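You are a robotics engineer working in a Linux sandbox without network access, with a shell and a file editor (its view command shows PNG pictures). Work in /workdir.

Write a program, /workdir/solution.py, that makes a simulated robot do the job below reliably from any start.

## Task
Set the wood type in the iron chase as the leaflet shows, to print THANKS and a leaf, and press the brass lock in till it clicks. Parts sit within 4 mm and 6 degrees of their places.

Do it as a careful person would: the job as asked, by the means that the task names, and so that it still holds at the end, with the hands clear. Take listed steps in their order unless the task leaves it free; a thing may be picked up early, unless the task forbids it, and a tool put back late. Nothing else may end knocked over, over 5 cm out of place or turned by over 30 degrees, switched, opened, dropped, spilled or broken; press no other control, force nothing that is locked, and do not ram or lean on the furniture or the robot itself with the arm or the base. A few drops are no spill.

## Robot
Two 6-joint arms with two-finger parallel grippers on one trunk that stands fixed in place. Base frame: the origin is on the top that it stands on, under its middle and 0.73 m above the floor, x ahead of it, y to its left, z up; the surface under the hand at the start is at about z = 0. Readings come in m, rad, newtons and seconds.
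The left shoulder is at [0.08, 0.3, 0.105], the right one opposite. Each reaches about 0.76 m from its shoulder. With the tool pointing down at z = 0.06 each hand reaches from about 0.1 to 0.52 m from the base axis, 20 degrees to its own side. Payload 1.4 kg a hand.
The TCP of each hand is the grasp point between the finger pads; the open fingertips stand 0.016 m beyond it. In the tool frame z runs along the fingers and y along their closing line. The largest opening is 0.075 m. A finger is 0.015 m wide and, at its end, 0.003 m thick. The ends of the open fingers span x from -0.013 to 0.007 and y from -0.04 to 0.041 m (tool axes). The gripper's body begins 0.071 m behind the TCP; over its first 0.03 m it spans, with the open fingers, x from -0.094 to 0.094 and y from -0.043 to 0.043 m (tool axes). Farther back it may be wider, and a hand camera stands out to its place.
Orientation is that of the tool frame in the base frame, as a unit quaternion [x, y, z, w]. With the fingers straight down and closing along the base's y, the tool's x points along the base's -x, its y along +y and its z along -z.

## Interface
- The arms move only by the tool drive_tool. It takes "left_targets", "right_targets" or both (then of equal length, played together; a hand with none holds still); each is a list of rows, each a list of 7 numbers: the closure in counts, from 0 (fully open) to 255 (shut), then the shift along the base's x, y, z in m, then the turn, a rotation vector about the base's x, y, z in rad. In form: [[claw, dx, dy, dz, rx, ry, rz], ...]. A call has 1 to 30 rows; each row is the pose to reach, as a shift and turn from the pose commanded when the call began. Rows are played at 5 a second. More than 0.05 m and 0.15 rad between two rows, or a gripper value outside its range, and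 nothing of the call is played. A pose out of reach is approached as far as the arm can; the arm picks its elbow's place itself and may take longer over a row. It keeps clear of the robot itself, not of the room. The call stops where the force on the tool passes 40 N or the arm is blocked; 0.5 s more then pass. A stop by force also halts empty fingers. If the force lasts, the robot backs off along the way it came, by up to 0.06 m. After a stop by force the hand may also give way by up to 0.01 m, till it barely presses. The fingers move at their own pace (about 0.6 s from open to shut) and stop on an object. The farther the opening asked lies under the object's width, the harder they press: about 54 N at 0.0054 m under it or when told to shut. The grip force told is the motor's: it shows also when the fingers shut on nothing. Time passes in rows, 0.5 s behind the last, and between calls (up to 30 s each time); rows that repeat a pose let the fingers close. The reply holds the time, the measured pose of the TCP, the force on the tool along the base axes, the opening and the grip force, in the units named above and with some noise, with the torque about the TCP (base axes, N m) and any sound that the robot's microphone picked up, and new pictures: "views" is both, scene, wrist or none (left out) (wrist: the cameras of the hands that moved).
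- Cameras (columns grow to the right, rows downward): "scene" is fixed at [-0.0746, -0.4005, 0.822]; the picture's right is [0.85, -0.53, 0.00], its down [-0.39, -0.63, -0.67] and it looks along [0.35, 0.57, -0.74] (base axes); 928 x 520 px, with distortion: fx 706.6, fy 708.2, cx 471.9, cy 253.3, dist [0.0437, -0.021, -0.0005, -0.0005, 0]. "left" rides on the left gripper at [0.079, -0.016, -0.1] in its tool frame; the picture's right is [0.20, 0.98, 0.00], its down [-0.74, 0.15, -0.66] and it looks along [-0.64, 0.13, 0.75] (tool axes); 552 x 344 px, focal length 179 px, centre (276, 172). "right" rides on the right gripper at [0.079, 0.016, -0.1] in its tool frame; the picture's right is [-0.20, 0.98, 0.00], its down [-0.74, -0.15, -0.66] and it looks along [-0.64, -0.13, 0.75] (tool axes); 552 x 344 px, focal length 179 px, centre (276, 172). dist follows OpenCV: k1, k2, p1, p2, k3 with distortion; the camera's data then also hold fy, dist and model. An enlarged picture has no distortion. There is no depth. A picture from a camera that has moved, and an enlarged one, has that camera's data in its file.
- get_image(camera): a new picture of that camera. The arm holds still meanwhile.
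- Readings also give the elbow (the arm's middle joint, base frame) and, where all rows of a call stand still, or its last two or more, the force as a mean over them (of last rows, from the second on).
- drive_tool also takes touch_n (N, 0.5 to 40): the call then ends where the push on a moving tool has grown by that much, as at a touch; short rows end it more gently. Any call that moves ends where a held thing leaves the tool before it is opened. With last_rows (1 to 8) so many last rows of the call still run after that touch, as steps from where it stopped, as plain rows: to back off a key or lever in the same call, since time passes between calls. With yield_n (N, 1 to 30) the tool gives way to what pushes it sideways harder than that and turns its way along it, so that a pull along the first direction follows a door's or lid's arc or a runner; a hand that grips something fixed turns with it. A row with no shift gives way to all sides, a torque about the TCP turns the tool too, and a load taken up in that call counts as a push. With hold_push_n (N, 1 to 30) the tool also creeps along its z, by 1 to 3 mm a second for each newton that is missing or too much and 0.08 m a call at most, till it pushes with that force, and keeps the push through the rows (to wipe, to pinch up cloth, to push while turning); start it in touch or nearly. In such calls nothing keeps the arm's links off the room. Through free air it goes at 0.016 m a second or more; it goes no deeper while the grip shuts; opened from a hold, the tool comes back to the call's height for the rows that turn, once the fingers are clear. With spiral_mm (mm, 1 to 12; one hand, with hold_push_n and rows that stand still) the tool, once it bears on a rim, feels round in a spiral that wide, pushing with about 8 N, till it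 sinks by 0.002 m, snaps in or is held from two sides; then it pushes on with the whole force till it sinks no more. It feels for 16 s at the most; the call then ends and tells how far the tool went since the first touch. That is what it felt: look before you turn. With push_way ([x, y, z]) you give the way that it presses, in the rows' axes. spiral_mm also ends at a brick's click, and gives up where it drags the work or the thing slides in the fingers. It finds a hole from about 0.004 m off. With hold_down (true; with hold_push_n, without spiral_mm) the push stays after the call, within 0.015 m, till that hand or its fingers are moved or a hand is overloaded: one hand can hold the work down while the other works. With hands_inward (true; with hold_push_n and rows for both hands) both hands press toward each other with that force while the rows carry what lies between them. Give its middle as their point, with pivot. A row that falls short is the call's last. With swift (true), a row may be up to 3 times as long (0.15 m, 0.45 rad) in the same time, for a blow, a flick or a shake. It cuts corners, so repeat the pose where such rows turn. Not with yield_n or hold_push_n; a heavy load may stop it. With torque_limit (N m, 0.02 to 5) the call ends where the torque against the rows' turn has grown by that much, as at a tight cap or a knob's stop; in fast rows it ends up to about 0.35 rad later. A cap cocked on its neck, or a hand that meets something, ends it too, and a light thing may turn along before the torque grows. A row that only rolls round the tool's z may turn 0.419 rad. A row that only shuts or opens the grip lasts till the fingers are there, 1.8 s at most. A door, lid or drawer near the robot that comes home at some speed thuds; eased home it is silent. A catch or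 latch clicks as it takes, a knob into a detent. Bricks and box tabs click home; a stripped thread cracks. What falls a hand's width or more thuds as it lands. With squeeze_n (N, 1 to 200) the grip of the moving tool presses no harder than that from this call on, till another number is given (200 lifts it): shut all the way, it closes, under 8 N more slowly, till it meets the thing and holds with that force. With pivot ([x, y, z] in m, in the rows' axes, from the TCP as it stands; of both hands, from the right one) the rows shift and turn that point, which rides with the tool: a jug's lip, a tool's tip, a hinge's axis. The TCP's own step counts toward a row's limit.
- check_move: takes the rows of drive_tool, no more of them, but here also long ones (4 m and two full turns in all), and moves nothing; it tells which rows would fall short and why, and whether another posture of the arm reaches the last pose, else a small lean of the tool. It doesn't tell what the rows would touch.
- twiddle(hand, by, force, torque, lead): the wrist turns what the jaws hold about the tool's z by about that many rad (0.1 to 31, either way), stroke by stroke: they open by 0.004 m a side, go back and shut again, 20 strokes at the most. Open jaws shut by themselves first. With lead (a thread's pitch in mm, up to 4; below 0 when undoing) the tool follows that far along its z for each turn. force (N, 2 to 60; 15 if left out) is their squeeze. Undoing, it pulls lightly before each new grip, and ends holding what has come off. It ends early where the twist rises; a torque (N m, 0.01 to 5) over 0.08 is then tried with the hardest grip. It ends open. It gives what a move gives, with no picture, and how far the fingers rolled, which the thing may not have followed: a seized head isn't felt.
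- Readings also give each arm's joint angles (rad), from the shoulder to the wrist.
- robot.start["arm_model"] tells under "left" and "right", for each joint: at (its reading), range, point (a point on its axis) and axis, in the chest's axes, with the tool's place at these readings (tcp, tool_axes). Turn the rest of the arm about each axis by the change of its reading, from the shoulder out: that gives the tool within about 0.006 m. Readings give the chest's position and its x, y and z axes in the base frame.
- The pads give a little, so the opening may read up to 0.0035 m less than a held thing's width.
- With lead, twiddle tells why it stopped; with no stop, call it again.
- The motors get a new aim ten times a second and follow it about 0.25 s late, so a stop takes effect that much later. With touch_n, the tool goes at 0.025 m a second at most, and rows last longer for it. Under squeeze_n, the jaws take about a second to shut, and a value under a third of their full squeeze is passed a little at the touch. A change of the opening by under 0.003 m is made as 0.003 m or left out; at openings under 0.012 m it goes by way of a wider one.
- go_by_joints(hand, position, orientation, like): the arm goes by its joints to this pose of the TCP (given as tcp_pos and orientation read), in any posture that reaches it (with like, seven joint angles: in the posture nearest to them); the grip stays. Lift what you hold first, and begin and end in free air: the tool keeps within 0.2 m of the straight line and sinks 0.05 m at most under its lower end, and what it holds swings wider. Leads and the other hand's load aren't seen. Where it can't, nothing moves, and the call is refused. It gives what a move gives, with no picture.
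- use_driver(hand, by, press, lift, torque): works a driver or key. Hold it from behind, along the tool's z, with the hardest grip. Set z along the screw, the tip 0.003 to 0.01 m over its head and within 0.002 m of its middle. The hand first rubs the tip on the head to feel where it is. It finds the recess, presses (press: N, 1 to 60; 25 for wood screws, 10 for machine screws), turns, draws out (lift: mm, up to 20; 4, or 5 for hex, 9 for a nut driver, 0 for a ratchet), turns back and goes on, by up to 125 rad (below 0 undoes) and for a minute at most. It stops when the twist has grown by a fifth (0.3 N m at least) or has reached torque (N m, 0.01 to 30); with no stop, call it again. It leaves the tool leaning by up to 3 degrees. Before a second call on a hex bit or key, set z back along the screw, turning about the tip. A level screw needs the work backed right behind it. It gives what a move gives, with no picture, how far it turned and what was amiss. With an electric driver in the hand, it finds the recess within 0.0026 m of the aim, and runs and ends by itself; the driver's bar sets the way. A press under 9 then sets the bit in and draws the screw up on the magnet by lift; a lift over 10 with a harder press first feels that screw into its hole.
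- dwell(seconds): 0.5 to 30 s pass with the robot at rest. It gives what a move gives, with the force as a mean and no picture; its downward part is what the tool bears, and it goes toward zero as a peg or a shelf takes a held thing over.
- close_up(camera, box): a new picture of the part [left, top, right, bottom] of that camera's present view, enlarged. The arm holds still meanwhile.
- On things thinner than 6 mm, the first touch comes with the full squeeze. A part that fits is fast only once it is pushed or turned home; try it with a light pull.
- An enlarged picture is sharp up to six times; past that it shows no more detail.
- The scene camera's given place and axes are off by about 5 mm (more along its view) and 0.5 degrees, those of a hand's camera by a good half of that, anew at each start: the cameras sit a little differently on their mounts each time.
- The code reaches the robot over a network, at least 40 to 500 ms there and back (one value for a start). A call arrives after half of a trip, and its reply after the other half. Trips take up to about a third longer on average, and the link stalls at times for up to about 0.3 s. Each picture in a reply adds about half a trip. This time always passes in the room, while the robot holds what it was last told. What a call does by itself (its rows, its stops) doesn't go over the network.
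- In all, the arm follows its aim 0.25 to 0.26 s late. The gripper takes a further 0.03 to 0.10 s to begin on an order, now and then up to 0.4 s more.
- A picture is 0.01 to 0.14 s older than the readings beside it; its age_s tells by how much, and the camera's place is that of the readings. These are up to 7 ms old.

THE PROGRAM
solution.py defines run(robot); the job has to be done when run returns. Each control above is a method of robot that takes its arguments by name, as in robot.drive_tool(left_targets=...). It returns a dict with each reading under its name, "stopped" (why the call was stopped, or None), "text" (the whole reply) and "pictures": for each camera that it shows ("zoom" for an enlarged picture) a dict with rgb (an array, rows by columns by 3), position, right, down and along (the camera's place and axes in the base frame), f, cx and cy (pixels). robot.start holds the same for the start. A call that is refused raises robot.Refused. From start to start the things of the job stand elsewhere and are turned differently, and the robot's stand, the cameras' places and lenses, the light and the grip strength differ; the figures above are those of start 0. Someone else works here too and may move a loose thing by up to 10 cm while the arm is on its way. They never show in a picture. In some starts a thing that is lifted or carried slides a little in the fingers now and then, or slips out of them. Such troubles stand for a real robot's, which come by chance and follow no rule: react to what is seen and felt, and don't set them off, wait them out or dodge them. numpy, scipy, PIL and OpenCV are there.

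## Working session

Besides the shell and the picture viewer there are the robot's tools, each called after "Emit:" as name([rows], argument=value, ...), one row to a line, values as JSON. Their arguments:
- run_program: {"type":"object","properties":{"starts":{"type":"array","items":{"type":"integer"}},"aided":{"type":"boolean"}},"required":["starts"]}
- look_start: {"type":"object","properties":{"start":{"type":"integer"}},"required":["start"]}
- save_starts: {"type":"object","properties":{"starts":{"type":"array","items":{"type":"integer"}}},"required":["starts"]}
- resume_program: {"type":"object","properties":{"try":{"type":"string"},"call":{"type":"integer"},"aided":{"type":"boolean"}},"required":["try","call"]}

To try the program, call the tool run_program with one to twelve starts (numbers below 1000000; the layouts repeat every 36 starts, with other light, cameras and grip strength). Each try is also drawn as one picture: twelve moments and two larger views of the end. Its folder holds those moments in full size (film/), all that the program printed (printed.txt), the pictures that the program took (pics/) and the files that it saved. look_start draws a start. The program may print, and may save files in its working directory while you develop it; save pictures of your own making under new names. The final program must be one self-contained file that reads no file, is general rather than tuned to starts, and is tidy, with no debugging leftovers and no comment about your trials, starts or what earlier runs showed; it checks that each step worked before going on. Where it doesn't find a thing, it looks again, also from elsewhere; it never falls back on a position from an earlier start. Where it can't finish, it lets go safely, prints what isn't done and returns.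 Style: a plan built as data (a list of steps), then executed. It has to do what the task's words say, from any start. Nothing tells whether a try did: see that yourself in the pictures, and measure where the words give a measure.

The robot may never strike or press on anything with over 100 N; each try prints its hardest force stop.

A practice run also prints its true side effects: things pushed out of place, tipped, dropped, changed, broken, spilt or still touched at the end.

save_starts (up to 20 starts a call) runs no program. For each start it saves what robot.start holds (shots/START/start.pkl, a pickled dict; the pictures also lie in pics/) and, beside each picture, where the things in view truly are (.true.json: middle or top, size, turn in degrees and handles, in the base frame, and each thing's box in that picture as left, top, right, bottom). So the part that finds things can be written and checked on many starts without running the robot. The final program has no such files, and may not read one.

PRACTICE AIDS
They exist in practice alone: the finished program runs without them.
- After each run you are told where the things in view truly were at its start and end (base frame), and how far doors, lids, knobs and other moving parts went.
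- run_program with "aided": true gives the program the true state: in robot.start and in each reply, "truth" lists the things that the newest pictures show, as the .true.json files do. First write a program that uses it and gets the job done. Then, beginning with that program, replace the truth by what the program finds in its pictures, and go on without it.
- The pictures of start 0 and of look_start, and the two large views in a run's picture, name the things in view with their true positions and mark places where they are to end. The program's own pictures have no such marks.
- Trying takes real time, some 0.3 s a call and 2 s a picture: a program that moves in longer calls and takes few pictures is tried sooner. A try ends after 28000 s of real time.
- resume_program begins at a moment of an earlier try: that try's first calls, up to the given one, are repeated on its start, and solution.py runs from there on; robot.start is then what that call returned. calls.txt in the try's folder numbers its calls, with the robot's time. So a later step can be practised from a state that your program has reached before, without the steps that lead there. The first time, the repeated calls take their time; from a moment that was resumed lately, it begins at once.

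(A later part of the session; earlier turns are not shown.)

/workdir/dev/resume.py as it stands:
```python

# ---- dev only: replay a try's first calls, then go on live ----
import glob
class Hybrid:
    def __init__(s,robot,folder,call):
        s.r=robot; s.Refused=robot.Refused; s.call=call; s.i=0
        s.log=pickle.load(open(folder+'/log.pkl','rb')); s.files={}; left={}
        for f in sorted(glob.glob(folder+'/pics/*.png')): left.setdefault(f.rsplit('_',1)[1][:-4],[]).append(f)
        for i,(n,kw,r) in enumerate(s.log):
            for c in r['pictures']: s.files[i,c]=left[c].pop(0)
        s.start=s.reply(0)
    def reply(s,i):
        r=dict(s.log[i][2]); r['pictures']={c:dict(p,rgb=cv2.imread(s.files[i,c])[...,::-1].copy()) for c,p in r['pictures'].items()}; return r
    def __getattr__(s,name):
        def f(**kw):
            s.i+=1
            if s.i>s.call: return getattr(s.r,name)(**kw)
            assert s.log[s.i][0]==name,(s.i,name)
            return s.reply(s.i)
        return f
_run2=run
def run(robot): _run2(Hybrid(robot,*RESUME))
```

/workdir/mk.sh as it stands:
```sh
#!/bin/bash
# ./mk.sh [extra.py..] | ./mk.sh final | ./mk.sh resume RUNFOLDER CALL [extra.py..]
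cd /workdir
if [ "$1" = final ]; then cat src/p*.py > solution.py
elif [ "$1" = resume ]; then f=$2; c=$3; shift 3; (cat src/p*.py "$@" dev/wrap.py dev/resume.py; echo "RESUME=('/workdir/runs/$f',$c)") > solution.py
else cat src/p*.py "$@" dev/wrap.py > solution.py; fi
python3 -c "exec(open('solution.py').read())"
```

```bash
cd /workdir && cat src/p2.py
```

```text
# ---------------------------------------------------------------------------------------------
# Vision
# ---------------------------------------------------------------------------------------------

def camera_pose(picture):
    axes = np.stack([picture["right"], picture["down"], picture["along"]], axis=1)
    return frame(Rotation.from_matrix(axes).as_matrix(), picture["position"])


def white_balance(rgb):
    """Gains that make the room's grey surfaces neutral."""
    pixels = cv2.blur(rgb, (3, 3))[::4, ::4].reshape(-1, 3).astype(np.float32)
    pixels = pixels[(pixels.min(1) > 60) & (pixels.max(1) < 250)]
    if len(pixels) < 100:
        return np.ones(3, np.float32)
    return np.median(pixels[:, 1:2] / pixels, axis=0)


class Lens:
    """A pinhole camera somewhere in the room."""

    def __init__(self, picture, pose):
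        self.pose, self.f = pose, picture["f"]
        self.centre = np.array([picture["cx"], picture["cy"]]) - 0.5
        self.size = np.array(picture["rgb"].shape[1::-1])

    @property
    def eye(self):
        return self.pose[:3, 3]

    def project(self, points):
        local = (points - self.eye) @ self.pose[:3, :3]
        return self.centre + self.f * local[..., :2] / np.maximum(local[..., 2:], 1e-3)

    def rays(self, pixels):
        flat = (pixels - self.centre) / self.f
        return np.c_[flat, np.ones(len(flat))] @ self.pose[:3, :3].T

    def inside(self, pixels, margin=0):
        return np.all((pixels >= margin) & (pixels <= self.size - 1 - margin), axis=-1)

    def box_around(self, points):
        """The close-up box that shows these points (None: all), enlarged at most six times."""
        if points is None:
            return [0, 0, *map(int, self.size)]
        pixels = np.clip(self.project(points), 0, self.size)
        low, high = pixels.min(0), pixels.max(0)
        half = self.size * np.clip(((high - low) / self.size).max(), 1 / 6, 1) / 2
        middle = np.clip((low + high) / 2, half, self.size - half)
        return [float(v) for v in (*(middle - half), *(middle + half))]


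class View(Lens):
    """An undistorted picture, split into lightness, yellowness and a wood-or-brass mask."""

    def __init__(self, picture, pose, gains):
        super().__init__(picture, pose)
        self.smooth = cv2.GaussianBlur(picture["rgb"].astype(np.float32) * gains, (0, 0), 0.8)
        self.glare = picture["rgb"][..., 0] > 240
        red, green, blue = cv2.split(self.smooth)
        self.light = (red + green + blue) / 3
        self.yellow = 0.3 * red + 0.7 * green - blue
        self.level = float(np.percentile(self.light, 70))
        share = (green - blue) / (0.5 * (green + self.level))
        hue = (np.clip(4 * (1.9 - red / (green + 5)), 0, 1)
               * np.clip(20 * (red / (green + 1) - 1), 0, 1))
        self.wood = np.clip((share - 0.08) / 0.08, 0, 1) * np.maximum(hue, self.glare)
        self.colour = np.ptp(self.smooth, axis=2) / (0.5 * (self.light + self.level))
        self.clear = np.ones(self.light.shape, np.float32)

    def silhouette(self, points):
        mask = np.zeros(self.light.shape, np.uint8)
        pixels = np.int32(np.clip(self.project(points), -3e4, 3e4))
        return cv2.fillConvexPoly(mask, cv2.convexHull(pixels), 1) > 0

    def tint(self, points):
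        """The hue of what is wood or brass within these points' outline (0: there is none)."""
        chosen = self.silhouette(points) & (self.wood * self.clear > 0.9) & ~self.glare
        red, green, blue = self.smooth[chosen].T
        return np.median((green - blue) / (red - green + 1)) if len(red) > 12 else 0.0

    def hide_bodies(self, bodies, margin):
        for shape, pose in bodies:
            corners = shape.corners + margin * np.sign(shape.corners - shape.corners.mean(0))
            if (carry(inverse(self.pose) @ pose, corners)[:, 2] > 0.01).all():
                self.clear[self.silhouette(carry(pose, corners))] = 0

    def hide(self, points, margin=0):
        """Marks what lies behind this polygon as not seen."""
        local = carry(inverse(self.pose), points)
        ahead = []
        for a, b in zip(local, np.roll(local, -1, axis=0)):
            ahead += [a] if a[2] > 0.01 else []
            if (a[2] > 0.01) != (b[2] > 0.01):
                ahead.append(a + (b - a) * (0.01 - a[2]) / (b[2] - a[2]))
        if len(ahead) > 2:
            pixels = np.int32(np.clip(self.project(carry(self.pose, ahead)), -3e4, 3e4))
            cv2.fillPoly(self.clear, [pixels], 0)
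            if margin >= 1:
                cv2.polylines(self.clear, [pixels], True, 0, int(2 * margin))

    @staticmethod
    def at(image, pixels):
        if pixels.size == 0:
            return np.zeros(pixels.shape[:-1], np.float32)
        table = np.float32(pixels).reshape(-1, pixels.shape[-2], 2)
        values = cv2.remap(image, table, None, cv2.INTER_LINEAR, borderMode=cv2.BORDER_REPLICATE)
        return values.reshape(pixels.shape[:-1])

    def flatten(self, image, points, outside=0.0):
        """The image on a regular grid of points, smoothed to that grid's pitch."""
        pixels = self.project(points).astype(np.float32)
        seen = self.inside(pixels)[:-1, :-1]
        if seen.any():
            pitch = min(np.median(np.linalg.norm(step, axis=-1)[seen]) for step in
                        (np.diff(pixels, axis=0)[:, :-1], np.diff(pixels, axis=1)[:-1]))
            if pitch > 1.5:
                image = cv2.GaussianBlur(image, (0, 0), 0.4 * pitch)
        return cv2.remap(image, pixels[..., 0], pixels[..., 1], cv2.INTER_LINEAR,
                         borderValue=outside)


def plane(xs, ys, z):
    """Grid points of a level plane; rows follow y and columns x."""
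    x, y = np.meshgrid(xs, ys)
    return np.stack([x, y, np.full_like(x, z)], -1)


def cast(bodies, eye, rays):
    depth, stuff = np.full(len(rays), np.inf), np.full(len(rays), GREY)
    for shape, pose in bodies:
        found, material = shape.cast(carry(inverse(pose), eye), rays @ pose[:3, :3])
        nearer = found < depth
        depth[nearer], stuff[nearer] = found[nearer], material[nearer]
    return depth, stuff


class Edges:
    """The edges of a shape that a view should show, and the contrast expected across each."""

    def __init__(self, view, shape, pose, others=()):
        local, tangents, lines = shape.outline(carry(inverse(pose), view.eye))
        points = carry(pose, local)
        pixels = view.project(points)
        keep = view.inside(pixels, 4) & (view.at(view.clear, pixels) > 0.5)
        local, points, pixels, lines = local[keep], points[keep], pixels[keep], lines[keep]
        along = view.project(points + tangents[keep] @ pose[:3, :3].T * 1e-5) - pixels
        along /= np.linalg.norm(along, axis=1, keepdims=True) + 1e-12
        normal = along[:, ::-1] * [-1, 1]
        hair = min(1, 0.17 * MM * view.f / np.linalg.norm(pose[:3, 3] - view.eye))
        rays = np.vstack([points - view.eye] + [view.rays(pixels + gap * normal)
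                                                for gap in (hair, -hair, 2, -2)])
        depth, stuff = cast([(shape, pose), *others], view.eye, rays)
        _, ahead, behind, far_ahead, far_behind = stuff.reshape(5, -1)
        yellow = (ahead == WOOD) * 1.0 - (behind == WOOD)
        light = LIGHTNESS[ahead] - LIGHTNESS[behind]
        faint = (yellow == 0) & (np.abs(light) < 0.4)
        light = np.where(faint, np.sign(light), light * (np.abs(light) > 0.4))
        keep = (depth[:len(local)] > 0.998) & (ahead != behind)
        keep &= ~(faint & ((ahead == INK) | (behind == INK)))
        for near, far in ((ahead, far_ahead), (behind, far_behind)):     # no other edge close by
            keep &= (near == far) | (~faint & (np.abs(LIGHTNESS[near] - LIGHTNESS[far]) < 0.22))
        self.view, self.local, self.pixels = view, local[keep], pixels[keep]
        self.normal, self.along = normal[keep], along[keep]
        self.members = np.unique(lines[keep])[:, None] == lines[keep]
        self.light, self.yellow, self.faint = light[keep], yellow[keep], faint[keep]

    def feature(self, pixels, chosen=slice(None)):
        """A value that rises along each edge's normal, at pixels given as (..., edge, 2)."""
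        view = self.view
        return (self.light[chosen] * view.at(view.light, pixels)
                + self.yellow[chosen] * view.at(view.yellow, pixels))

    def locate(self, reach):
        """Where each edge really is, within `reach` pixels, and whether it was found."""
        steps = np.linspace(-reach, reach, 25)
        line = self.pixels + steps[:, None, None] * self.normal
        profile = sum(self.feature(line + side * self.along) for side in (-1.5, 0, 1.5)) / 3
        slope = np.gradient(profile, steps, axis=0)
        best = (slope * np.exp(-(steps[:, None] / reach) ** 2)).argmax(0)
        peak, index = np.clip(best, 1, len(steps) - 2), np.arange(len(self.local))
        before, top, after = (slope[peak + k, index] for k in (-1, 0, 1))
        nudge = np.clip(0.5 * (before - after) / np.minimum(before - 2 * top + after, -1e-6), -1, 1)
        offset = steps[peak] + nudge * (steps[1] - steps[0])
        found = (best == peak) & (top > self.view.level * np.where(self.faint, 0.008, 0.015))
        return self.pixels + offset[:, None] * self.normal, found


@dataclass
class Fit:
    pose: np.ndarray
    information: np.ndarray     # what the pictures alone tell about the pose's twist
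    support: float              # the share of the expected edges that were found in place
    count: int                  # how many edge points that is
    middle: np.ndarray          # the middle of those edges


def fit(view, shape, start, covariance, others=(), reaches=(8, 5, 3, 2.5)):
    """Moves a shape from `start` until its edges lie on those in the view."""
    pose, prior = start, np.linalg.inv(covariance)
    for reach in reaches:
        edges = Edges(view, shape, pose, others)
        targets, found = edges.locate(reach)
        found &= ~(edges.faint & (reach > 4))
        for _ in range(4):
            points = carry(pose, edges.local)
            pixels = view.project(points)
            miss = ((targets - pixels) * edges.normal).sum(1)
            slant = ((pixels - view.centre) * edges.normal).sum(1)
            depth = (points - view.eye) @ view.pose[:3, 2]
            push = np.c_[view.f * edges.normal, -slant] @ view.pose[:3, :3].T / depth[:, None]
            rows = np.c_[np.cross(points - pose[:3, 3], push), push]
            weight = found / (1 + (miss / (0.25 * reach)) ** 2) ** 2 / (0.5 * reach) ** 2
            # The points of one straight edge share a bias, which limits what they tell together.
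            shares = edges.members * weight
            bias = 0.3 ** 2 + (0.12 * MM * view.f / np.linalg.norm(pose[:3, 3] - view.eye)) ** 2
            common = shares @ rows
            freed = common.T / (shares.sum(1) + 1 / bias)
            information = rows.T @ (rows * weight[:, None]) - freed @ common
            pull = rows.T @ (weight * miss) - freed @ (shares @ miss)
            pose = moved(pose, np.linalg.solve(information + prior,
                                               pull + prior @ twist_between(pose, start)))
    hits = int((found & (np.abs(miss) < 1.2) & ~edges.faint).sum())
    middle = np.vstack([np.zeros(3), edges.local[found]]).mean(0)
    return Fit(pose, information, hits / max((~edges.faint).sum(), 1), hits, carry(pose, middle))


def search(view, shape, start, covariance, others=(), width=2 * MM):
    """The pose, among many drawn around `start`, whose edges show the most contrast."""
    edges = Edges(view, shape, start, others)
    chosen = np.flatnonzero(~edges.faint)
    if len(chosen) < 20:
        return start
    chosen = chosen[::len(chosen) // 130 + 1]
    points = carry(start, edges.local[chosen])
    scale = view.f / np.linalg.norm(points - view.eye, axis=1, keepdims=True)
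    strength = view.level * np.where(edges.light[chosen] == 0, 0.15, 0.35)
    random, root = np.random.default_rng(0), np.linalg.cholesky(covariance)
    best = np.zeros((1, 6))
    for count, scatter, gap in ((2500, 1, 1), (900, 0.3, 0.8), (600, 0.12, 0.5), (400, 0.05, 0.3)):
        draws = random.standard_normal((count, 6)) * scatter
        draws = np.vstack([best, best[np.arange(count) % len(best)] + draws])
        twists = (draws @ root.T)[:, None]
        pixels = view.project(points + np.cross(twists[..., :3], points - start[:3, 3])
                              + twists[..., 3:])
        step = edges.normal[chosen] * np.maximum(gap * width * scale, 1.5)
        contrast = edges.feature(pixels + step, chosen) - edges.feature(pixels - step, chosen)
        scores = np.clip(contrast / strength, -1, 1).mean(1) - 0.002 * (draws ** 2).sum(1)
        best = draws[np.argsort(-scores)[:max(3, count // 100)]]
    return moved(start, root @ best[0])


def stamp(part, pose, eye, origin, size):
    """How a part looks on the level plane through `origin`, in pixels of one millimetre:
    positive for wood, negative for its glyph and its surroundings."""
    def pixels(points):
        world = carry(pose, points)
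        flat = eye + (world - eye) * ((origin[2] - eye[2]) / (world[:, 2:] - eye[2]))
        return np.int32(((flat - origin)[:, :2] / MM + size // 2) * 16)

    body, ink = np.zeros((2, size, size), np.uint8)
    cv2.fillConvexPoly(body, cv2.convexHull(pixels(part.corners)), 1, shift=4)
    if part.glyph and carry(inverse(pose), eye)[2] > TYPE_HIGH:
        for height in (part.height + 0.4 * MM, TYPE_HIGH - 0.4 * MM):
            rings = [4 * pixels(np.insert(ring, 2, height, axis=1)) + 24 for ring in part.glyph]
            layer = cv2.fillPoly(np.zeros((4 * size, 4 * size), np.uint8), rings, 255, shift=4)
            ink = np.maximum(ink, cv2.resize(layer, (size, size), interpolation=cv2.INTER_AREA))
    rim = cv2.dilate(body, np.ones((7, 7), np.uint8)) - body
    return (body - 0.7 * rim - ink / 127.5).astype(np.float32)


@dataclass
class Sighting:
    part: Part
    pose: np.ndarray
    score: float
    fit: Fit = None
    all_round: bool = False     # whether its hidden faces are known too


def match(view, spot, part, poses, reach):
    """Shifts each pose by up to `reach` mm to where the part would look most like the view
    around a spot; returns sightings in the order of the poses."""
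    size, origin = 56, np.array([spot[0], spot[1], spot[2] + 10 * MM])
    steps = (np.arange(size + 2 * reach) - size // 2 - reach) * MM
    points = plane(origin[0] + steps, origin[1] + steps, origin[2])
    patch = view.flatten((2 * view.wood - 1) * view.clear, points)
    stride = 1 + (len(poses) * reach > 9000)
    windows = np.lib.stride_tricks.sliding_window_view(patch, (size, size))[::stride, ::stride]
    stamps = np.array([stamp(part, pose, view.eye, origin, size).ravel() for pose in poses])
    scores = windows.reshape(-1, size ** 2) @ stamps.T / np.abs(stamps).sum(1)
    places = np.array(divmod(scores.argmax(0), len(windows))).T[:, ::-1] * stride - reach
    return [Sighting(part, shift(*place * MM) @ pose, float(score))
            for place, pose, score in zip(places, poses, scores.max(0))]


def hole_shows(view, seen):
    """Above 0 if the hole under the lock shows dark, below 0 if it should show but does not."""
    if seen.part.glyph or carry(inverse(seen.pose), view.eye)[2] > -30 * MM:
        return 0.0
    circle = np.array([(np.cos(way), np.sin(way), 0) for way in np.arange(0, 360, 30) * DEG])
    hole, brass = (view.at(view.light, view.project(carry(seen.pose, radius * circle))).mean()
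                   for radius in (1.5 * MM, 7 * MM))
    return 0.7 - hole / (brass + 1)


def best_first(sightings):
    return sorted(filter(None, sightings), key=lambda sighting: -sighting.score)


def recognise(view, spot, parts, reach):
    """For each of the parts its best match standing upright near a spot, best first."""
    sightings = []
    for part in parts:
        poses = [shift(*spot[:2]) @ turn(z=yaw)
                 for yaw in np.arange(0, 180 if part.symmetric else 360, 6) * DEG]
        sightings += best_first(match(view, (*spot[:2], 12 * MM), part, poses, reach))[:1]
    return best_first(sightings)


def recognise_fallen(view, spot, part, reach):
    """The best few matches of a part lying any way up with its middle near a spot."""
    leans = [np.eye(4)] + [turn(lean * np.cos(way), lean * np.sin(way))
                           for lean, ways in ((18 * DEG, 6), (36 * DEG, 10))
                           for way in np.arange(ways) * 2 * np.pi / ways]
    poses = [shift(*spot) @ turn(z=yaw) @ lean @ frame(foot[:3, :3].T) @ shift(*-part.middle)
             for yaw in np.arange(0, 360, 15) * DEG for lean in leans for foot in part.feet]
    chosen = []
    for seen in best_first(match(view, spot, part, poses, reach))[:300]:
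        if all(angle_between(part.nearest(seen.pose, old.pose), old.pose) > 22 * DEG
               for old in chosen):
            chosen.append(seen)
        if len(chosen) == 10:
            break
    return chosen


TABLE_X, TABLE_Y = np.arange(-0.08, 0.72, 0.002), np.arange(-0.8, 0.9, 0.002)


def wood_spots(view):
    """Places on the table where something of a block's colour and size shows."""
    wood = view.flatten(view.wood * view.clear, plane(TABLE_X, TABLE_Y, 15 * MM))
    blob = cv2.GaussianBlur(wood, (0, 0), 5) - cv2.GaussianBlur(wood, (0, 0), 16)
    rows, columns = np.nonzero((blob == maximum_filter(blob, 15)) & (blob > 0.1))
    order = np.argsort(-blob[rows, columns])
    return [np.array([TABLE_X[columns[i]], TABLE_Y[rows[i]], 15 * MM]) for i in order]


def dark_frames(view):
    """The few poses on the table at which something like the chase's dark frame shows."""
    dark = np.clip(3 - 4.5 * view.light / view.level, -1, 1) * view.clear
    dark = view.flatten(dark, plane(TABLE_X[::2], TABLE_Y[::2], 15 * MM))
    steps, yaws = np.arange(-36, 37) * 0.004, np.arange(-180, 0, 5) * DEG
    scores = []
    for yaw in yaws:
        local = np.abs(plane(steps, steps, 0) @ rotation((0, 0, yaw)))[..., :2]
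        pocket, iron, around = ((local < half).all(-1) for half in (POCKET, BED, BED + 0.03))
        ring, outside = iron & ~pocket, around & ~iron
        pattern = np.float32(ring / ring.sum() - outside / outside.sum())
        scores.append(cv2.filter2D(dark, -1, pattern, borderType=cv2.BORDER_CONSTANT))
    top = np.max(scores, axis=0)
    peaks = np.argwhere((top == maximum_filter(top, 15)) & (top > 0.45))
    return [shift(TABLE_X[2 * column], TABLE_Y[2 * row])
            @ turn(z=yaws[np.argmax([score[row, column] for score in scores])])
            for row, column in sorted(peaks, key=lambda peak: -top[tuple(peak)])[:6]]


def is_empty(view, chase):
    """Whether no wood shows in a chase's pocket, as it does in the leaflet's drawings."""
    floor = grid(np.arange(-80, 70, 4) * MM, np.arange(-6, 7, 3) * MM, [FLOOR])
    pixels = view.project(carry(chase, floor))
    shown = view.inside(pixels) * view.at(view.clear, pixels)
    return view.at(view.wood, pixels) @ shown < 0.25 * shown.sum()


def find_chase(view, tilt, near=None):
    """The chase in a view whose own tilt is uncertain by `tilt`, or None.  It must show clearly
    and empty, unless it is `near` a known pose."""
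    fits, reaches = [], (5, 4, 3, 2.5)
    for start in dark_frames(view):
        swing = lever(start[:3, 3] - view.eye)
        covariance = (swing @ spread((tilt, tilt, 1e-4), 1e-4) @ swing.T
                      + spread((0.2 * DEG, 0.2 * DEG, 3 * DEG), (7 * MM, 7 * MM, 4 * MM)))
        covariance[3:5, :] *= 0.5
        covariance[:, 3:5] *= 0.5
        covariance[3:5, 3:5] += np.eye(2) * (6 * MM) ** 2
        pose = search(view, CHASE, start, covariance, width=3 * MM)
        found = fit(view, CHASE, pose, 4 * covariance, reaches=reaches)
        fits.append(found)
        if 0.6 < found.support < 0.95:      # only its long sides may have been matched
            fits += [fit(view, CHASE, found.pose @ shift(x=slide), 4 * covariance, reaches=reaches)
                     for slide in np.array([-48, -32, -16, 16, 32, 48]) * MM]
    if near is None:
        fits = [found for found in fits
                if found.support > 0.86 and found.count > 300 and is_empty(view, found.pose)]
    else:
        fits = [found for found in fits if found.support > 0.7 and found.count > 150
                and apart(found.pose, near) < 0.13]
    return max(fits, key=lambda found: found.support, default=None)


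def find_wall(view, chase, side):
    """How far from the chase's middle, along its x toward `side`, the table meets a wall."""
    distances = np.arange(0.13, 0.6, 0.002)
    points = carry(chase, plane(side * distances, np.arange(-0.3, 0.3, 0.004), 0))
    light = np.log(view.flatten(view.light, points, np.nan) + 1)
    light[view.flatten(view.clear, points) < 0.5] = np.nan
    dip = (light[:, :-24] + light[:, 24:]) / 2 - light[:, 12:-12]
    seen = np.isfinite(dip).sum(0) > 50
    if not seen.any():
        return 0.0, 0.0
    depth = np.nanmedian(dip[:, seen], axis=0)
    return distances[12:-12][seen][depth.argmax()], depth.max()


def leaflet_face(foot):
    """The leaflet's face (x across, y up the board, z into it) from the pose of its foot line."""
    return foot @ turn(y=LEAFLET_LEAN) @ frame(np.array([[0, 0, 1], [1, 0, 0], [0, 1, 0]]))


def find_leaflet(view):
    """The middle of the leaflet's foot line (x pointing behind it) and how well it matched."""
    pitch = 0.004
    across, up = np.arange(-0.8, 0.9, pitch), np.arange(0, LEAFLET_SLANT, pitch)
    board = np.arange(-LEAFLET_HALF_WIDTH, LEAFLET_HALF_WIDTH, pitch)
    pattern = np.zeros((len(up), len(board)), np.float32)
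    for left, right, bottom, top in LEAFLET_PRINT:
        pattern[np.ix_((up > bottom) & (up < top), (board < left) & (board > right))] = 1
    pattern = (pattern - cv2.GaussianBlur(pattern, (0, 0), 6)) / pattern.sum()
    wood, best = cv2.GaussianBlur(view.wood * view.clear, (0, 0), 1), (0.0, None)
    for distance, yaw in grid(np.arange(0.25, 0.68, 0.007), np.arange(-24, 25, 3) * DEG):
        foot = turn(z=yaw) @ shift(x=distance)
        pixels = np.float32(view.project(carry(leaflet_face(foot), plane(across, up, 0))))
        flat = cv2.remap(wood, pixels[..., 0], pixels[..., 1], cv2.INTER_LINEAR)
        scores = cv2.matchTemplate(flat, pattern, cv2.TM_CCORR)[0]
        if scores.max() > best[0]:
            best = scores.max(), foot @ shift(y=across[scores.argmax()] + LEAFLET_HALF_WIDTH)
    return best[1], float(best[0])


def finger_outline(mirror, side, opening):
    """A finger's outline in the tool frame; `mirror` is 1 for the left hand, -1 for the right."""
    return (FINGER_OUTLINES[side] + [0, side * opening / 2, 0]) * [1, mirror, 1]


def camera_offset(view, mirror, opening):
    """How far a hand's camera sits from its given place, from a view (posed in the tool frame)
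    of the fingertips, and how clearly these stand out all along their outlines."""
    tips, seen, clarity = [], [], 1.0
    shifts = grid(*[np.arange(-0.05, 0.05, 0.0007)] * 2) * view.f
    for side in (-1, 1):
        outline = finger_outline(mirror, side, opening)
        pixels = view.project(outline)
        marks, normals = [], []
        for a, b in zip(pixels[:TIP_POINTS - 1], pixels[1:TIP_POINTS]):
            count = int(np.clip(np.linalg.norm(b - a) / view.f * 400, 3, 20))
            marks += list(np.linspace(a, b, count + 2)[1:-1])
            normals += [(b - a)[::-1] * [1, -1] / np.linalg.norm(b - a)] * count
        marks, normals = np.array(marks), np.array(normals)
        normals *= np.sign(((marks - pixels[[0, TIP_POINTS - 1]].mean(0)) * normals).sum())
        shifted = marks + shifts[:, None]
        outer, inner = (view.at(view.light, shifted + gap * normals) for gap in (1.5, -1.5))
        contrast = np.tanh(2 * (outer - inner) / (outer + inner + 1))
        best = contrast.mean(1).argmax()
        clarity = min(clarity, np.percentile(contrast[best], 12))
        tips.append(outline[2])
        seen.append(pixels[2] + shifts[best])
    rays = view.rays(np.array(seen))
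    rays /= np.linalg.norm(rays, axis=1, keepdims=True)
    across = np.eye(3) - rays[:, :, None] * rays[:, None, :]
    eye = np.linalg.solve(across.sum(0), np.einsum("nij,nj->i", across, tips))
    return eye - view.eye, clarity
```

```bash
cd /workdir && cat src/p4.py; sed -n 1,62p src/p3.py
```

```text
# ---------------------------------------------------------------------------------------------
# The room, and planning in it
# ---------------------------------------------------------------------------------------------

EASY, ALLOWED = 1.0, 2.3    # the strain of a pose with some margin left, and with none
PITCHES = np.array([0, 15, -15, 30, -30, 38, -45]) * DEG
GRIP_GAP = 8 * MM           # between each open finger and the part
# Ways to grip: that gap, the fingertips below the part's top and off its middle, and the cost.
GRIPS = [(gap * MM, depth * MM, aside * MM, cost) for gap, depth, aside, cost in [
    (8, 12.3, 0, 0), (4, 12.3, 0, 1.5), (8, 9.5, 0, 1.5), (4, 9.5, 0, 3), (4, 12.3, 5, 3),
    (4, 12.3, -5, 3), (4, 7.5, 0, 5), (4, 7.5, 5, 6), (4, 7.5, -5, 6)]]


def box_gap(balls, shape, pose):
    local = carry(inverse(pose), balls[:, :3])
    outside = np.maximum(np.maximum(shape.low - local, local - shape.high), 0)
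    return (np.linalg.norm(outside, axis=1) - balls[:, 3]).min()


def ball_gap(balls, others):
    distances = np.linalg.norm(balls[:, None, :3] - others[:, :3], axis=-1)
    return (distances - balls[:, 3:] - others[:, 3]).min()


def leaflet_gap(balls, foot):
    x, y, z = carry(inverse(foot), balls[:, :3]).T
    face = z * np.sin(LEAFLET_LEAN) - x * np.cos(LEAFLET_LEAN)
    front = np.max([face, -x, x - 0.2, z - LEAFLET_SLANT * np.cos(LEAFLET_LEAN)], axis=0)
    side = np.abs(y) - LEAFLET_HALF_WIDTH
    gap = np.where((front > 0) & (side > 0), np.hypot(front, side), np.maximum(front, side))
    return (gap - balls[:, 3]).min() - 9 * MM


def penalty(value, least, enough):
    """0 from `enough` up, 1 at `least`, and steeply more below that."""
    return (max(0.0, enough - value) / (enough - least)) ** 3


def lean_of(tool):
    return np.arccos(np.clip(-tool[2, 2], -1, 1))


def cheapest(options):
    return min(options, key=lambda option: option[0])


class Grasp:
    """A way for a hand to hold a part that stands on `foot`, a frame given in the part's own."""

    def __init__(self, hand, part, foot, quarter, pitch=0.0, grip=GRIPS[0]):
        self.hand, self.part, self.foot = hand, part, foot
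        self.gap, self.depth, aside, self.cost = grip
        height = np.abs(foot[:3, 2]) @ part.size
        pinch = shift(aside, 0, height - self.depth + 5 * MM + 5 * MM * abs(np.sin(pitch)))
        # The tool's pose in the part's frame.
        self.tool = (foot @ turn(z=quarter * np.pi / 2) @ pinch @ DOWN @ turn(y=pitch)
                     @ shift(z=5 * MM - TIP))
        self.axis = np.abs(self.tool[:3, 1]).argmax()      # the part's axis between the fingers
        self.width, self.span = part.size[self.axis], np.abs(self.tool[:3, 1]) @ part.size
        self.opening = self.span + 2 * self.gap
        self.cost += 3 * (self.span > self.width + 2 * MM)

    def gripped(self, held, width):
        """A part's pose in the tool frame once the fingers have closed on it to a width.  They
        centre it, and they square it unless it is caught cornerwise."""
        x, _, z = carry(held, self.part.middle)
        axis = held[:3, self.axis] * np.sign(held[1, self.axis])
        spin = cross(axis, (0, 1, 0)) / np.sinc(np.arccos(min(axis[1], 1)) / np.pi)
        squared = width < self.width + 3.5 * MM
        return (shift(x, 0, z) @ turn(*spin * squared) @ frame(held[:3, :3])
                @ shift(*-self.part.middle))

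    def parting(self):
        """The most upright face that the part can be left on, and its pose as it is let go over
        the origin: as nearly on that face as the hand can lean with its fingertips level."""
        feet = [foot for foot in self.part.feet if lean_of(inverse(foot) @ self.tool) < 62 * DEG]
        foot = max(feet, key=lambda foot: foot[2, 2])
        yaw, lean = heading(inverse(foot) @ self.tool)
        across = turn(z=yaw)[:3, 1]
        lean = across * np.clip(lean @ across, -36 * DEG, 36 * DEG)
        pose = tool_pose((0, 0, 0), yaw, lean) @ inverse(self.tool)
        return foot, shift(*-carry(pose, self.part.middle)[:2], -self.part.lowest(pose)) @ pose


class Room:
    """What has been seen of the things on the table."""

    def __init__(self, hands):
        self.hands = hands
        self.chase = self.leaflet = None
        self.walls = {}         # on the left (1), on the right (-1): a pose whose x points into it
        self.overseen = False   # whether the scene camera has looked for the walls
        self.loose = []         # sightings of the parts that lie about
        self.seated = {}        # the poses of the parts in the chase, in their order
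        self.clutter = []       # balls around other things
        self.setbacks = []      # (hand, pose) that could not be reached or gave no view or grip
        self.robot_balls = {}   # for each hand the rest of the robot, with the other arm at home
        for hand, other in (hands, hands[::-1]):
            resting = other.balls(other.home, WIDEST, other.angles_for(other.home))
            self.robot_balls[hand] = np.vstack([ROBOT_BALLS, *resting])

    def bodies(self):
        """The chase and the parts, as (shape, pose)."""
        return ([(CHASE, self.chase)] * (self.chase is not None)
                + [(PARTS[name], pose) for name, pose in self.seated.items()]
                + [(seen.part, seen.pose) for seen in self.loose])

    def around(self, pose, reach=0.08):
        """The bodies near a pose, but not the one at it."""
        return [(shape, place) for shape, place in self.bodies()
                if shape is CHASE or 12 * MM < apart(place, pose) < reach]

    def unset(self):
        return [part for name, part in PARTS.items() if name not in self.seated]

    def note(self, seen):
        self.forget(seen.pose)
        self.loose.append(seen)

    def forget(self, pose):
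        self.loose = [seen for seen in self.loose if apart(seen.pose, pose) > 17 * MM]

    def unseat(self, name):
        """Counts a part in the chase as a loose one again."""
        self.note(Sighting(PARTS[name], self.seated.pop(name), 1.0))

    def find(self, part):
        return max((seen for seen in self.loose if seen.part is part),
                   key=lambda seen: seen.score, default=None)

    def slot(self, part):
        """Where a part belongs: the lock on its pin, a piece of type against the row so far."""
        before = itertools.takewhile(lambda name: name != part.name, self.seated)
        along = -POCKET[0] + sum(PARTS[name].width for name in before) + part.width / 2
        return self.chase @ shift(PIN[0] if part.name == "lock" else along, 0, FLOOR)

    def over_chase(self, point):
        return box_gap(np.r_[point[:2], 0, 0][None], CHASE, self.chase) < 14 * MM

    def sunk(self, part, pose):
        """How deep a part at this pose would stick in the chase."""
        points = carry(inverse(self.chase) @ pose, part.points)
        pocket, iron = ((np.abs(points[:, :2]) < half).all(1)
                        for half in (POCKET + 2.5 * MM, FRAME - 2.5 * MM))
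        return (np.where(pocket, FLOOR, RIM) - points[:, 2])[iron].max(initial=0)

    def could_rest(self, part, pose):
        """Whether a part at this pose lies flat on the table, or else touches a known thing."""
        balls = np.insert(carry(pose, part.points), 3, 6 * MM, axis=1)
        return part.lies_flat(pose) or any(box_gap(balls, *body) < 0 for body in self.around(pose))

    def on_table(self, point):
        """Whether a part could lie there."""
        ball = np.r_[point, 0][None]
        near = self.chase is None or np.linalg.norm(point[:2] - self.chase[:2, 3]) < 0.56
        return near and point[0] > -0.04 and min(ball_gap(ball, ROBOT_BALLS),
                                                 self.fixture_gap(ball, False) + 9 * MM) > 0

    def fixture_gap(self, balls, wary=True):
        """The distance to the walls and the leaflet; while these are not known, a wary hand
        keeps within the space where the arms stood at the start, or close to the chase."""
        gaps = [((wall[:3, 3] - balls[:, :3]) @ wall[:3, 0] - balls[:, 3]).min()
                for wall in self.walls.values()]
        if self.leaflet is not None:
            gaps.append(leaflet_gap(balls, self.leaflet))
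        elif wary:
            ahead = balls[:, 0] + balls[:, 3] - np.maximum(0, balls[:, 2] - 0.05) / 2
            gaps.append(0.43 - ahead.max())
        if wary and not self.overseen:
            for side in {-1, 1} - set(self.walls):
                bound = 0.46 if self.chase is None else max(0.46, side * self.chase[1, 3] + 0.3)
                gaps.append(bound - (side * balls[:, 1] + balls[:, 3]).max())
        return min(gaps, default=1.0)

    # -- poses --

    def strain(self, hand, pose, opening, bodies=()):
        """How badly a pose of a hand strains its joints' limits and its distance from things."""
        angles = hand.angles_for(pose) if abs(hand.arm.roll(pose)) < 2.3 else None
        if angles is None:
            return 1e4
        fingers, wrist, upper_arm = hand.balls(pose, opening, angles)
        balls = np.vstack([fingers, wrist])
        own = np.vstack([self.robot_balls[hand] + np.r_[hand.error[6:8], 0, 0], upper_arm])
        near = min((box_gap(balls, shape, place) + 4 * MM * (shape is CHASE)     # it may be touched
                    for shape, place in bodies), default=1)
        return (penalty(hand.leeway(angles), 0.05, 0.2)
                + penalty(self.fixture_gap(balls), 8 * MM, 35 * MM)
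                + penalty(ball_gap(balls, own), 5 * MM, 30 * MM)
                + penalty((wrist[:, 2] - wrist[:, 3]).min(), 18 * MM, 30 * MM)
                + penalty((fingers[:, 2] - fingers[:, 3]).min(), 0, 4 * MM)
                + penalty(near, 2 * MM, 7 * MM))

    def effort(self, hand, tool, opening, bodies=()):
        """The cost of coming down on a pose from above; infinite if the strain is too much."""
        strain = self.strain(hand, tool, opening, bodies)
        if strain < ALLOWED:
            strain = max(strain, self.strain(hand, raised(tool, TRAVEL - 10 * MM), opening))
        if strain >= ALLOWED:
            return np.inf
        return strain + 8 * max(0, strain - EASY) + sum(
            4 * np.exp(-(apart(pose, tool) / 0.02) ** 2 - (angle_between(pose, tool) / 0.22) ** 2)
            for other, pose in self.setbacks if other is hand)

    @contextmanager
    def attempt(self, hand, pose):
        """Notes a hand's pose as a setback if what is done there runs into trouble."""
        try:
            yield
        except MISHAPS:
            self.setbacks.append((hand, pose))
            raise

    @staticmethod
    def least_taking(grasp, pose):
        return grasp.cost + (lean_of(pose @ grasp.tool) / 0.5) ** 2

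    def taking(self, grasp, pose):
        """The effort of taking a part from a pose, or of leaving it there."""
        return (self.effort(grasp.hand, pose @ grasp.tool, grasp.opening, self.around(pose, 0.15))
                + self.least_taking(grasp, pose))

    def setting(self, grasp):
        """The least effort of setting a part in the chase with a grasp, and its pose there."""
        lean = lean_of(grasp.tool)
        if abs(grasp.tool[1, 1]) < 0.9 or lean > 16 * DEG:
            return np.inf, None
        options = []
        for slot in grasp.part.likenesses(self.slot(grasp.part)):
            tool = slot @ grasp.tool
            blind = tool[:3, 0] @ self.chase[:3, 0] > 0       # the load hides the row's end
            effort = self.effort(grasp.hand, tool, grasp.opening)
            options.append((effort + 0.1 * blind + 4 * lean, slot))
        return cheapest(options)

    # -- plans --

    def grasps(self, part, foot, grips=GRIPS):
        """Yields (cost of what remains once the part is held, grasp, whether it can set it)."""
        plain = min(self.setting(Grasp(hand, part, part.feet[0], quarter))[0]
                    for hand in self.hands for quarter in (0, 2))
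        if plain == np.inf:
            raise Trouble(f"no hand reaches the place of the {part.name} in the chase")
        for hand, quarter, pitch in itertools.product(self.hands, range(4), PITCHES):
            grasp = Grasp(hand, part, foot, quarter, pitch)
            direct, detour = self.setting(grasp)[0] - plain, 3 + 9 * (1 - grasp.parting()[0][2, 2])
            for grip in grips:
                grasp = Grasp(hand, part, foot, quarter, pitch, grip)
                yield min(direct, detour), grasp, direct < detour

    def best_ways(self, ways, pose):
        """The cheapest few of these ways to take a part from a pose, the taking counted in."""
        options = [(np.inf, None, False)]
        bounds = [remains + self.least_taking(grasp, pose) for remains, grasp, _ in ways]
        for bound, (remains, grasp, direct) in sorted(zip(bounds, ways), key=lambda w: w[0]):
            if bound < cheapest(options)[0] + 1:
                options.append((remains + self.taking(grasp, pose), grasp, direct))
        return sorted((option for option in options if option[0] < np.inf), key=lambda o: o[0])[:3]

    def plan(self, part, pose, aside=False):
        """How to take a part, and where to leave it on the way (None: it goes into the chase)."""
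        ways = [way for foot in part.footings(pose) for way in self.grasps(part, foot)]
        options = [option for hand in self.hands
                   for option in self.best_ways([way for way in ways if way[1].hand is hand], pose)]
        options.sort(key=lambda option: option[0])
        if not options:
            self.forget(pose)
            raise Trouble(f"no hand has room to take the {part.name} at {where(pose)}")
        if options[0][2] and not aside:
            return options[0][1], None
        grasps = [(self.taking(grasp, pose), grasp) for _, grasp, _ in options]
        try:
            return self.stopover(grasps, pose)
        except Trouble:
            self.setbacks += [(grasp.hand, pose @ grasp.tool) for _, grasp in grasps]
            raise

    def free_spots(self, pose):
        """(detour, place) for the places with room to leave the part now at a pose, best first."""
        bodies, balls = self.around(pose, 1.0), np.array([*ROBOT_BALLS, *self.clutter])
        right, left = sorted([pose[1, 3], self.chase[1, 3]])
        spots = []
        for x, y in grid(np.arange(0.15, 0.45, 0.025), np.arange(right - 0.25, left + 0.3, 0.025)):
            ball = np.array([[x, y, 10 * MM, 0]])
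            gaps = [box_gap(ball, *body) for body in bodies]
            if min(*gaps, self.fixture_gap(ball) - 25 * MM, ball_gap(ball, balls)) > 42 * MM:
                spot = shift(x, y)
                spots.append((3 * apart(spot, pose) + 3 * apart(spot, self.chase), spot))
        return sorted(spots, key=lambda entry: entry[0])

    def stopover(self, grasps, pose):
        """The best of these (effort, grasp) for a part at a pose, and a pose on the table to leave
        it with that grasp, from where it can be brought on its way to the chase."""
        best, spots = (np.inf, None, None), self.free_spots(pose)
        for effort, grasp in grasps:
            part, (foot, parting) = grasp.part, grasp.parting()
            stuck = 3 + 9 * (1 - foot[2, 2])
            onward = [(remains + self.least_taking(after, inverse(foot)), remains, after)
                      for remains, after, _ in self.grasps(part, foot, GRIPS[:1])
                      if remains < stuck]
            onward = sorted(onward, key=lambda way: way[0])[:6]
            least = effort + self.least_taking(grasp, parting)
            least += min([stuck] + [way[0] for way in onward])
            for (distance, spot), yaw in itertools.product(spots, np.arange(0, 360, 30) * DEG):
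                if distance + least > best[0] - 0.15:
                    break
                place = spot @ turn(z=yaw)
                cost = distance + effort + self.taking(grasp, place @ parting)
                if cost < best[0]:
                    cost += min([stuck + 6 + 20 * apart(spot, self.chase)]
                                + [remains + self.taking(after, place @ inverse(foot))
                                   for _, remains, after in onward])
                    best = cheapest([best, (cost, grasp, place @ parting)])
        if best[1] is None:
            raise Trouble(f"there is no free place to put the {grasps[0][1].part.name} down")
        return best[1:]

    def routes(self, hand, start, goal):
        """Yields ways from `start` to `goal`, the better first: poses swung about the arm's foot
        and drawn in more or less."""
        ends, others = [hand.polar(start), hand.polar(goal)], []
        for low, high in ((0, 1), (0.2, 0.36), (0.24, 0.3), (0.24, 0.24), (0.19, 0.19), (0.3, 0.3)):
            turning = [np.r_[end[0], np.clip(end[1], low, high), end[2:]] for end in ends]
            stops, poses = [ends[0], *turning, ends[1]], []
            for a, b in zip(stops, stops[1:]):
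                change = np.abs(b - a)
                swing = abs(b[0] + b[3] - a[0] - a[3]) + change[0] / 2 + np.linalg.norm(change[4:])
                length = np.linalg.norm(change[:3] * [max(a[1], b[1]), 1, 1])
                count = int(np.ceil(max(swing / 0.12, length / 0.032)))
                poses += [hand.from_polar(*(a + (b - a) * (i + 1) / count)) for i in range(count)]
            poses = [hand.lifted(pose) for pose in poses or [goal]]
            strains = [self.strain(hand, pose, hand.opening) for pose in [start, *poses[::-2]]]
            if max(strains) < min(max(strains[:2]) + 0.15, 1.5 * ALLOWED + 2 * strains[0]):
                yield poses
            elif max(strains) < 1.5 * ALLOWED + 2 * strains[0]:
                others.append((max(strains), poses))
        yield from (poses for _, poses in sorted(others, key=lambda other: other[0]))

    # -- where to look from --

    def lookouts(self, cells):
        """Poses for the hands to look about from, and for each which of these points it shows."""
        ways, shown = [], []
        stances = grid(np.arange(-90, 91, 15) * DEG, np.arange(0.15, 0.45, 0.07),
                       np.arange(-100, 101, 50) * DEG)
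        for hand in self.hands:
            view, tool = hand.masked(hand.picture, WIDEST), hand.pose
            for bearing, reach, roll in stances:
                pose = hand.from_polar(bearing, reach, LOOK_HIGH, roll)
                eye = (pose @ hand.mount)[:3, 3]
                pixels = view.project(carry(tool @ inverse(pose), cells))
                ranges = np.linalg.norm(cells - eye, axis=1)
                rays, toward = (cells - eye) / ranges[:, None], ROBOT_BALLS[:, :3] - eye
                along = np.minimum(rays @ toward.T, ranges[:, None])
                gaps = np.linalg.norm(toward - along[..., None] * rays[:, None], axis=-1)
                ways.append((hand, pose))
                shown.append(view.inside(pixels, 20) & (view.at(view.clear, pixels) > 0.5)
                             & (ranges < 0.36) & (gaps > ROBOT_BALLS[:, 3]).all(1))
        return ways, np.array(shown)

    def side_view(self, part, pose, way):
        """A hand and a pose for it to see a part from the direction `way`, or None."""
        camera = carry(pose, part.middle) * [1, 1, 0] + turn(z=way)[:3, :3] @ (0.12, 0, 0.09)
        for hand in sorted(self.hands, key=lambda hand: np.linalg.norm(hand.arm.base - camera)):
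            for yaw in way + np.pi + np.array([0, 35, -35, 65, -65]) * DEG:
                tool = tool_pose(camera + turn(z=yaw)[:3, :3] @ (0.08, 0, 0), yaw)
                if self.strain(hand, tool, WIDEST) < EASY:
                    return hand, tool
        return None


# ---------------------------------------------------------------------------------------------
# The cameras and the arms
# ---------------------------------------------------------------------------------------------

DOWN = turn(y=np.pi)        # fingers straight down, the camera on the robot's side
JOINTS = [0, 1, 3, 4, 5, 6]
STILL = np.zeros(6)
TRAVEL = 52 * MM            # the lowest point of a travelling hand or its load
LOOK_HIGH = 0.11            # the TCP of a hand that rests or looks about

# How well a thing's pose is known beforehand.
FIXED = spread(0.05 * DEG, 0.05 * MM)
STANDING = spread((0.1 * DEG, 0.1 * DEG, 9), (9, 9, 0.1 * MM))


class Trouble(Exception):
    """A step did not work; the message tells what was seen or felt."""


class Blocked(Trouble):
    """A moving arm has met something."""


MISHAPS = (Trouble, ValueError, IndexError, cv2.error)


def heading(tool):
    """Splits a tool's orientation into a turn about the vertical and a lean (a rotation vector)."""
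    axis = cross((0, 0, -1), tool[:3, 2])
    lean = axis * np.arccos(np.clip(-tool[2, 2], -1, 1)) / max(np.linalg.norm(axis), 1e-9)
    return yaw_of(turn(*-lean) @ tool @ inverse(DOWN)), lean


def tool_pose(position, yaw, lean=(0, 0, 0)):
    return shift(*position) @ turn(*lean) @ turn(z=yaw) @ DOWN


class Eye:
    """A camera whose given place errs; a Kalman filter learns the error from things it sees."""

    def unlearn(self):
        self.error, self.doubt = np.zeros(len(self.DOUBT)), self.DOUBT.copy()
        self.registered = False     # whether it has seen the chase
        self.oriented = False       # whether it has gone to look at the chase from close by

    def close_up(self, name, points):
        """A new picture from this camera that shows these points (None: its whole field)."""
        box = Lens(self.picture, self.camera).box_around(points)
        try:
            return self.robot.close_up(camera=name, box=box)["pictures"]["zoom"]
        except self.robot.Refused as refusal:
            raise Trouble(f"a picture of the {name} camera was refused: {refusal}") from None

    def uncertainty(self, point):
        rows = self.sensitivity(point)
        return rows @ self.doubt @ rows.T

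    def learn(self, view, found, truth, slack=FIXED):
        """Takes in that a thing fitted as `found` in the view is at `truth`, give or take `slack`.
        The view is corrected too; returns the thing's pose as seen after that."""
```

```bash
cd /workdir; ./mk.sh final && wc -l solution.py && grep -n -i -E 'truth|debug|dbg|open\(|pickle|start [0-9]|trial|earlier run' solution.py; python3 -m pyflakes solution.py 2>&1 | head
```

```text
2342 solution.py
888:    def learn(self, view, found, truth, slack=FIXED):
889:        """Takes in that a thing fitted as `found` in the view is at `truth`, give or take `slack`.
899:            miss = twist_between(self.camera @ seen, truth) + rows @ (self.error - before)
python3.13: No module named pyflakes
```

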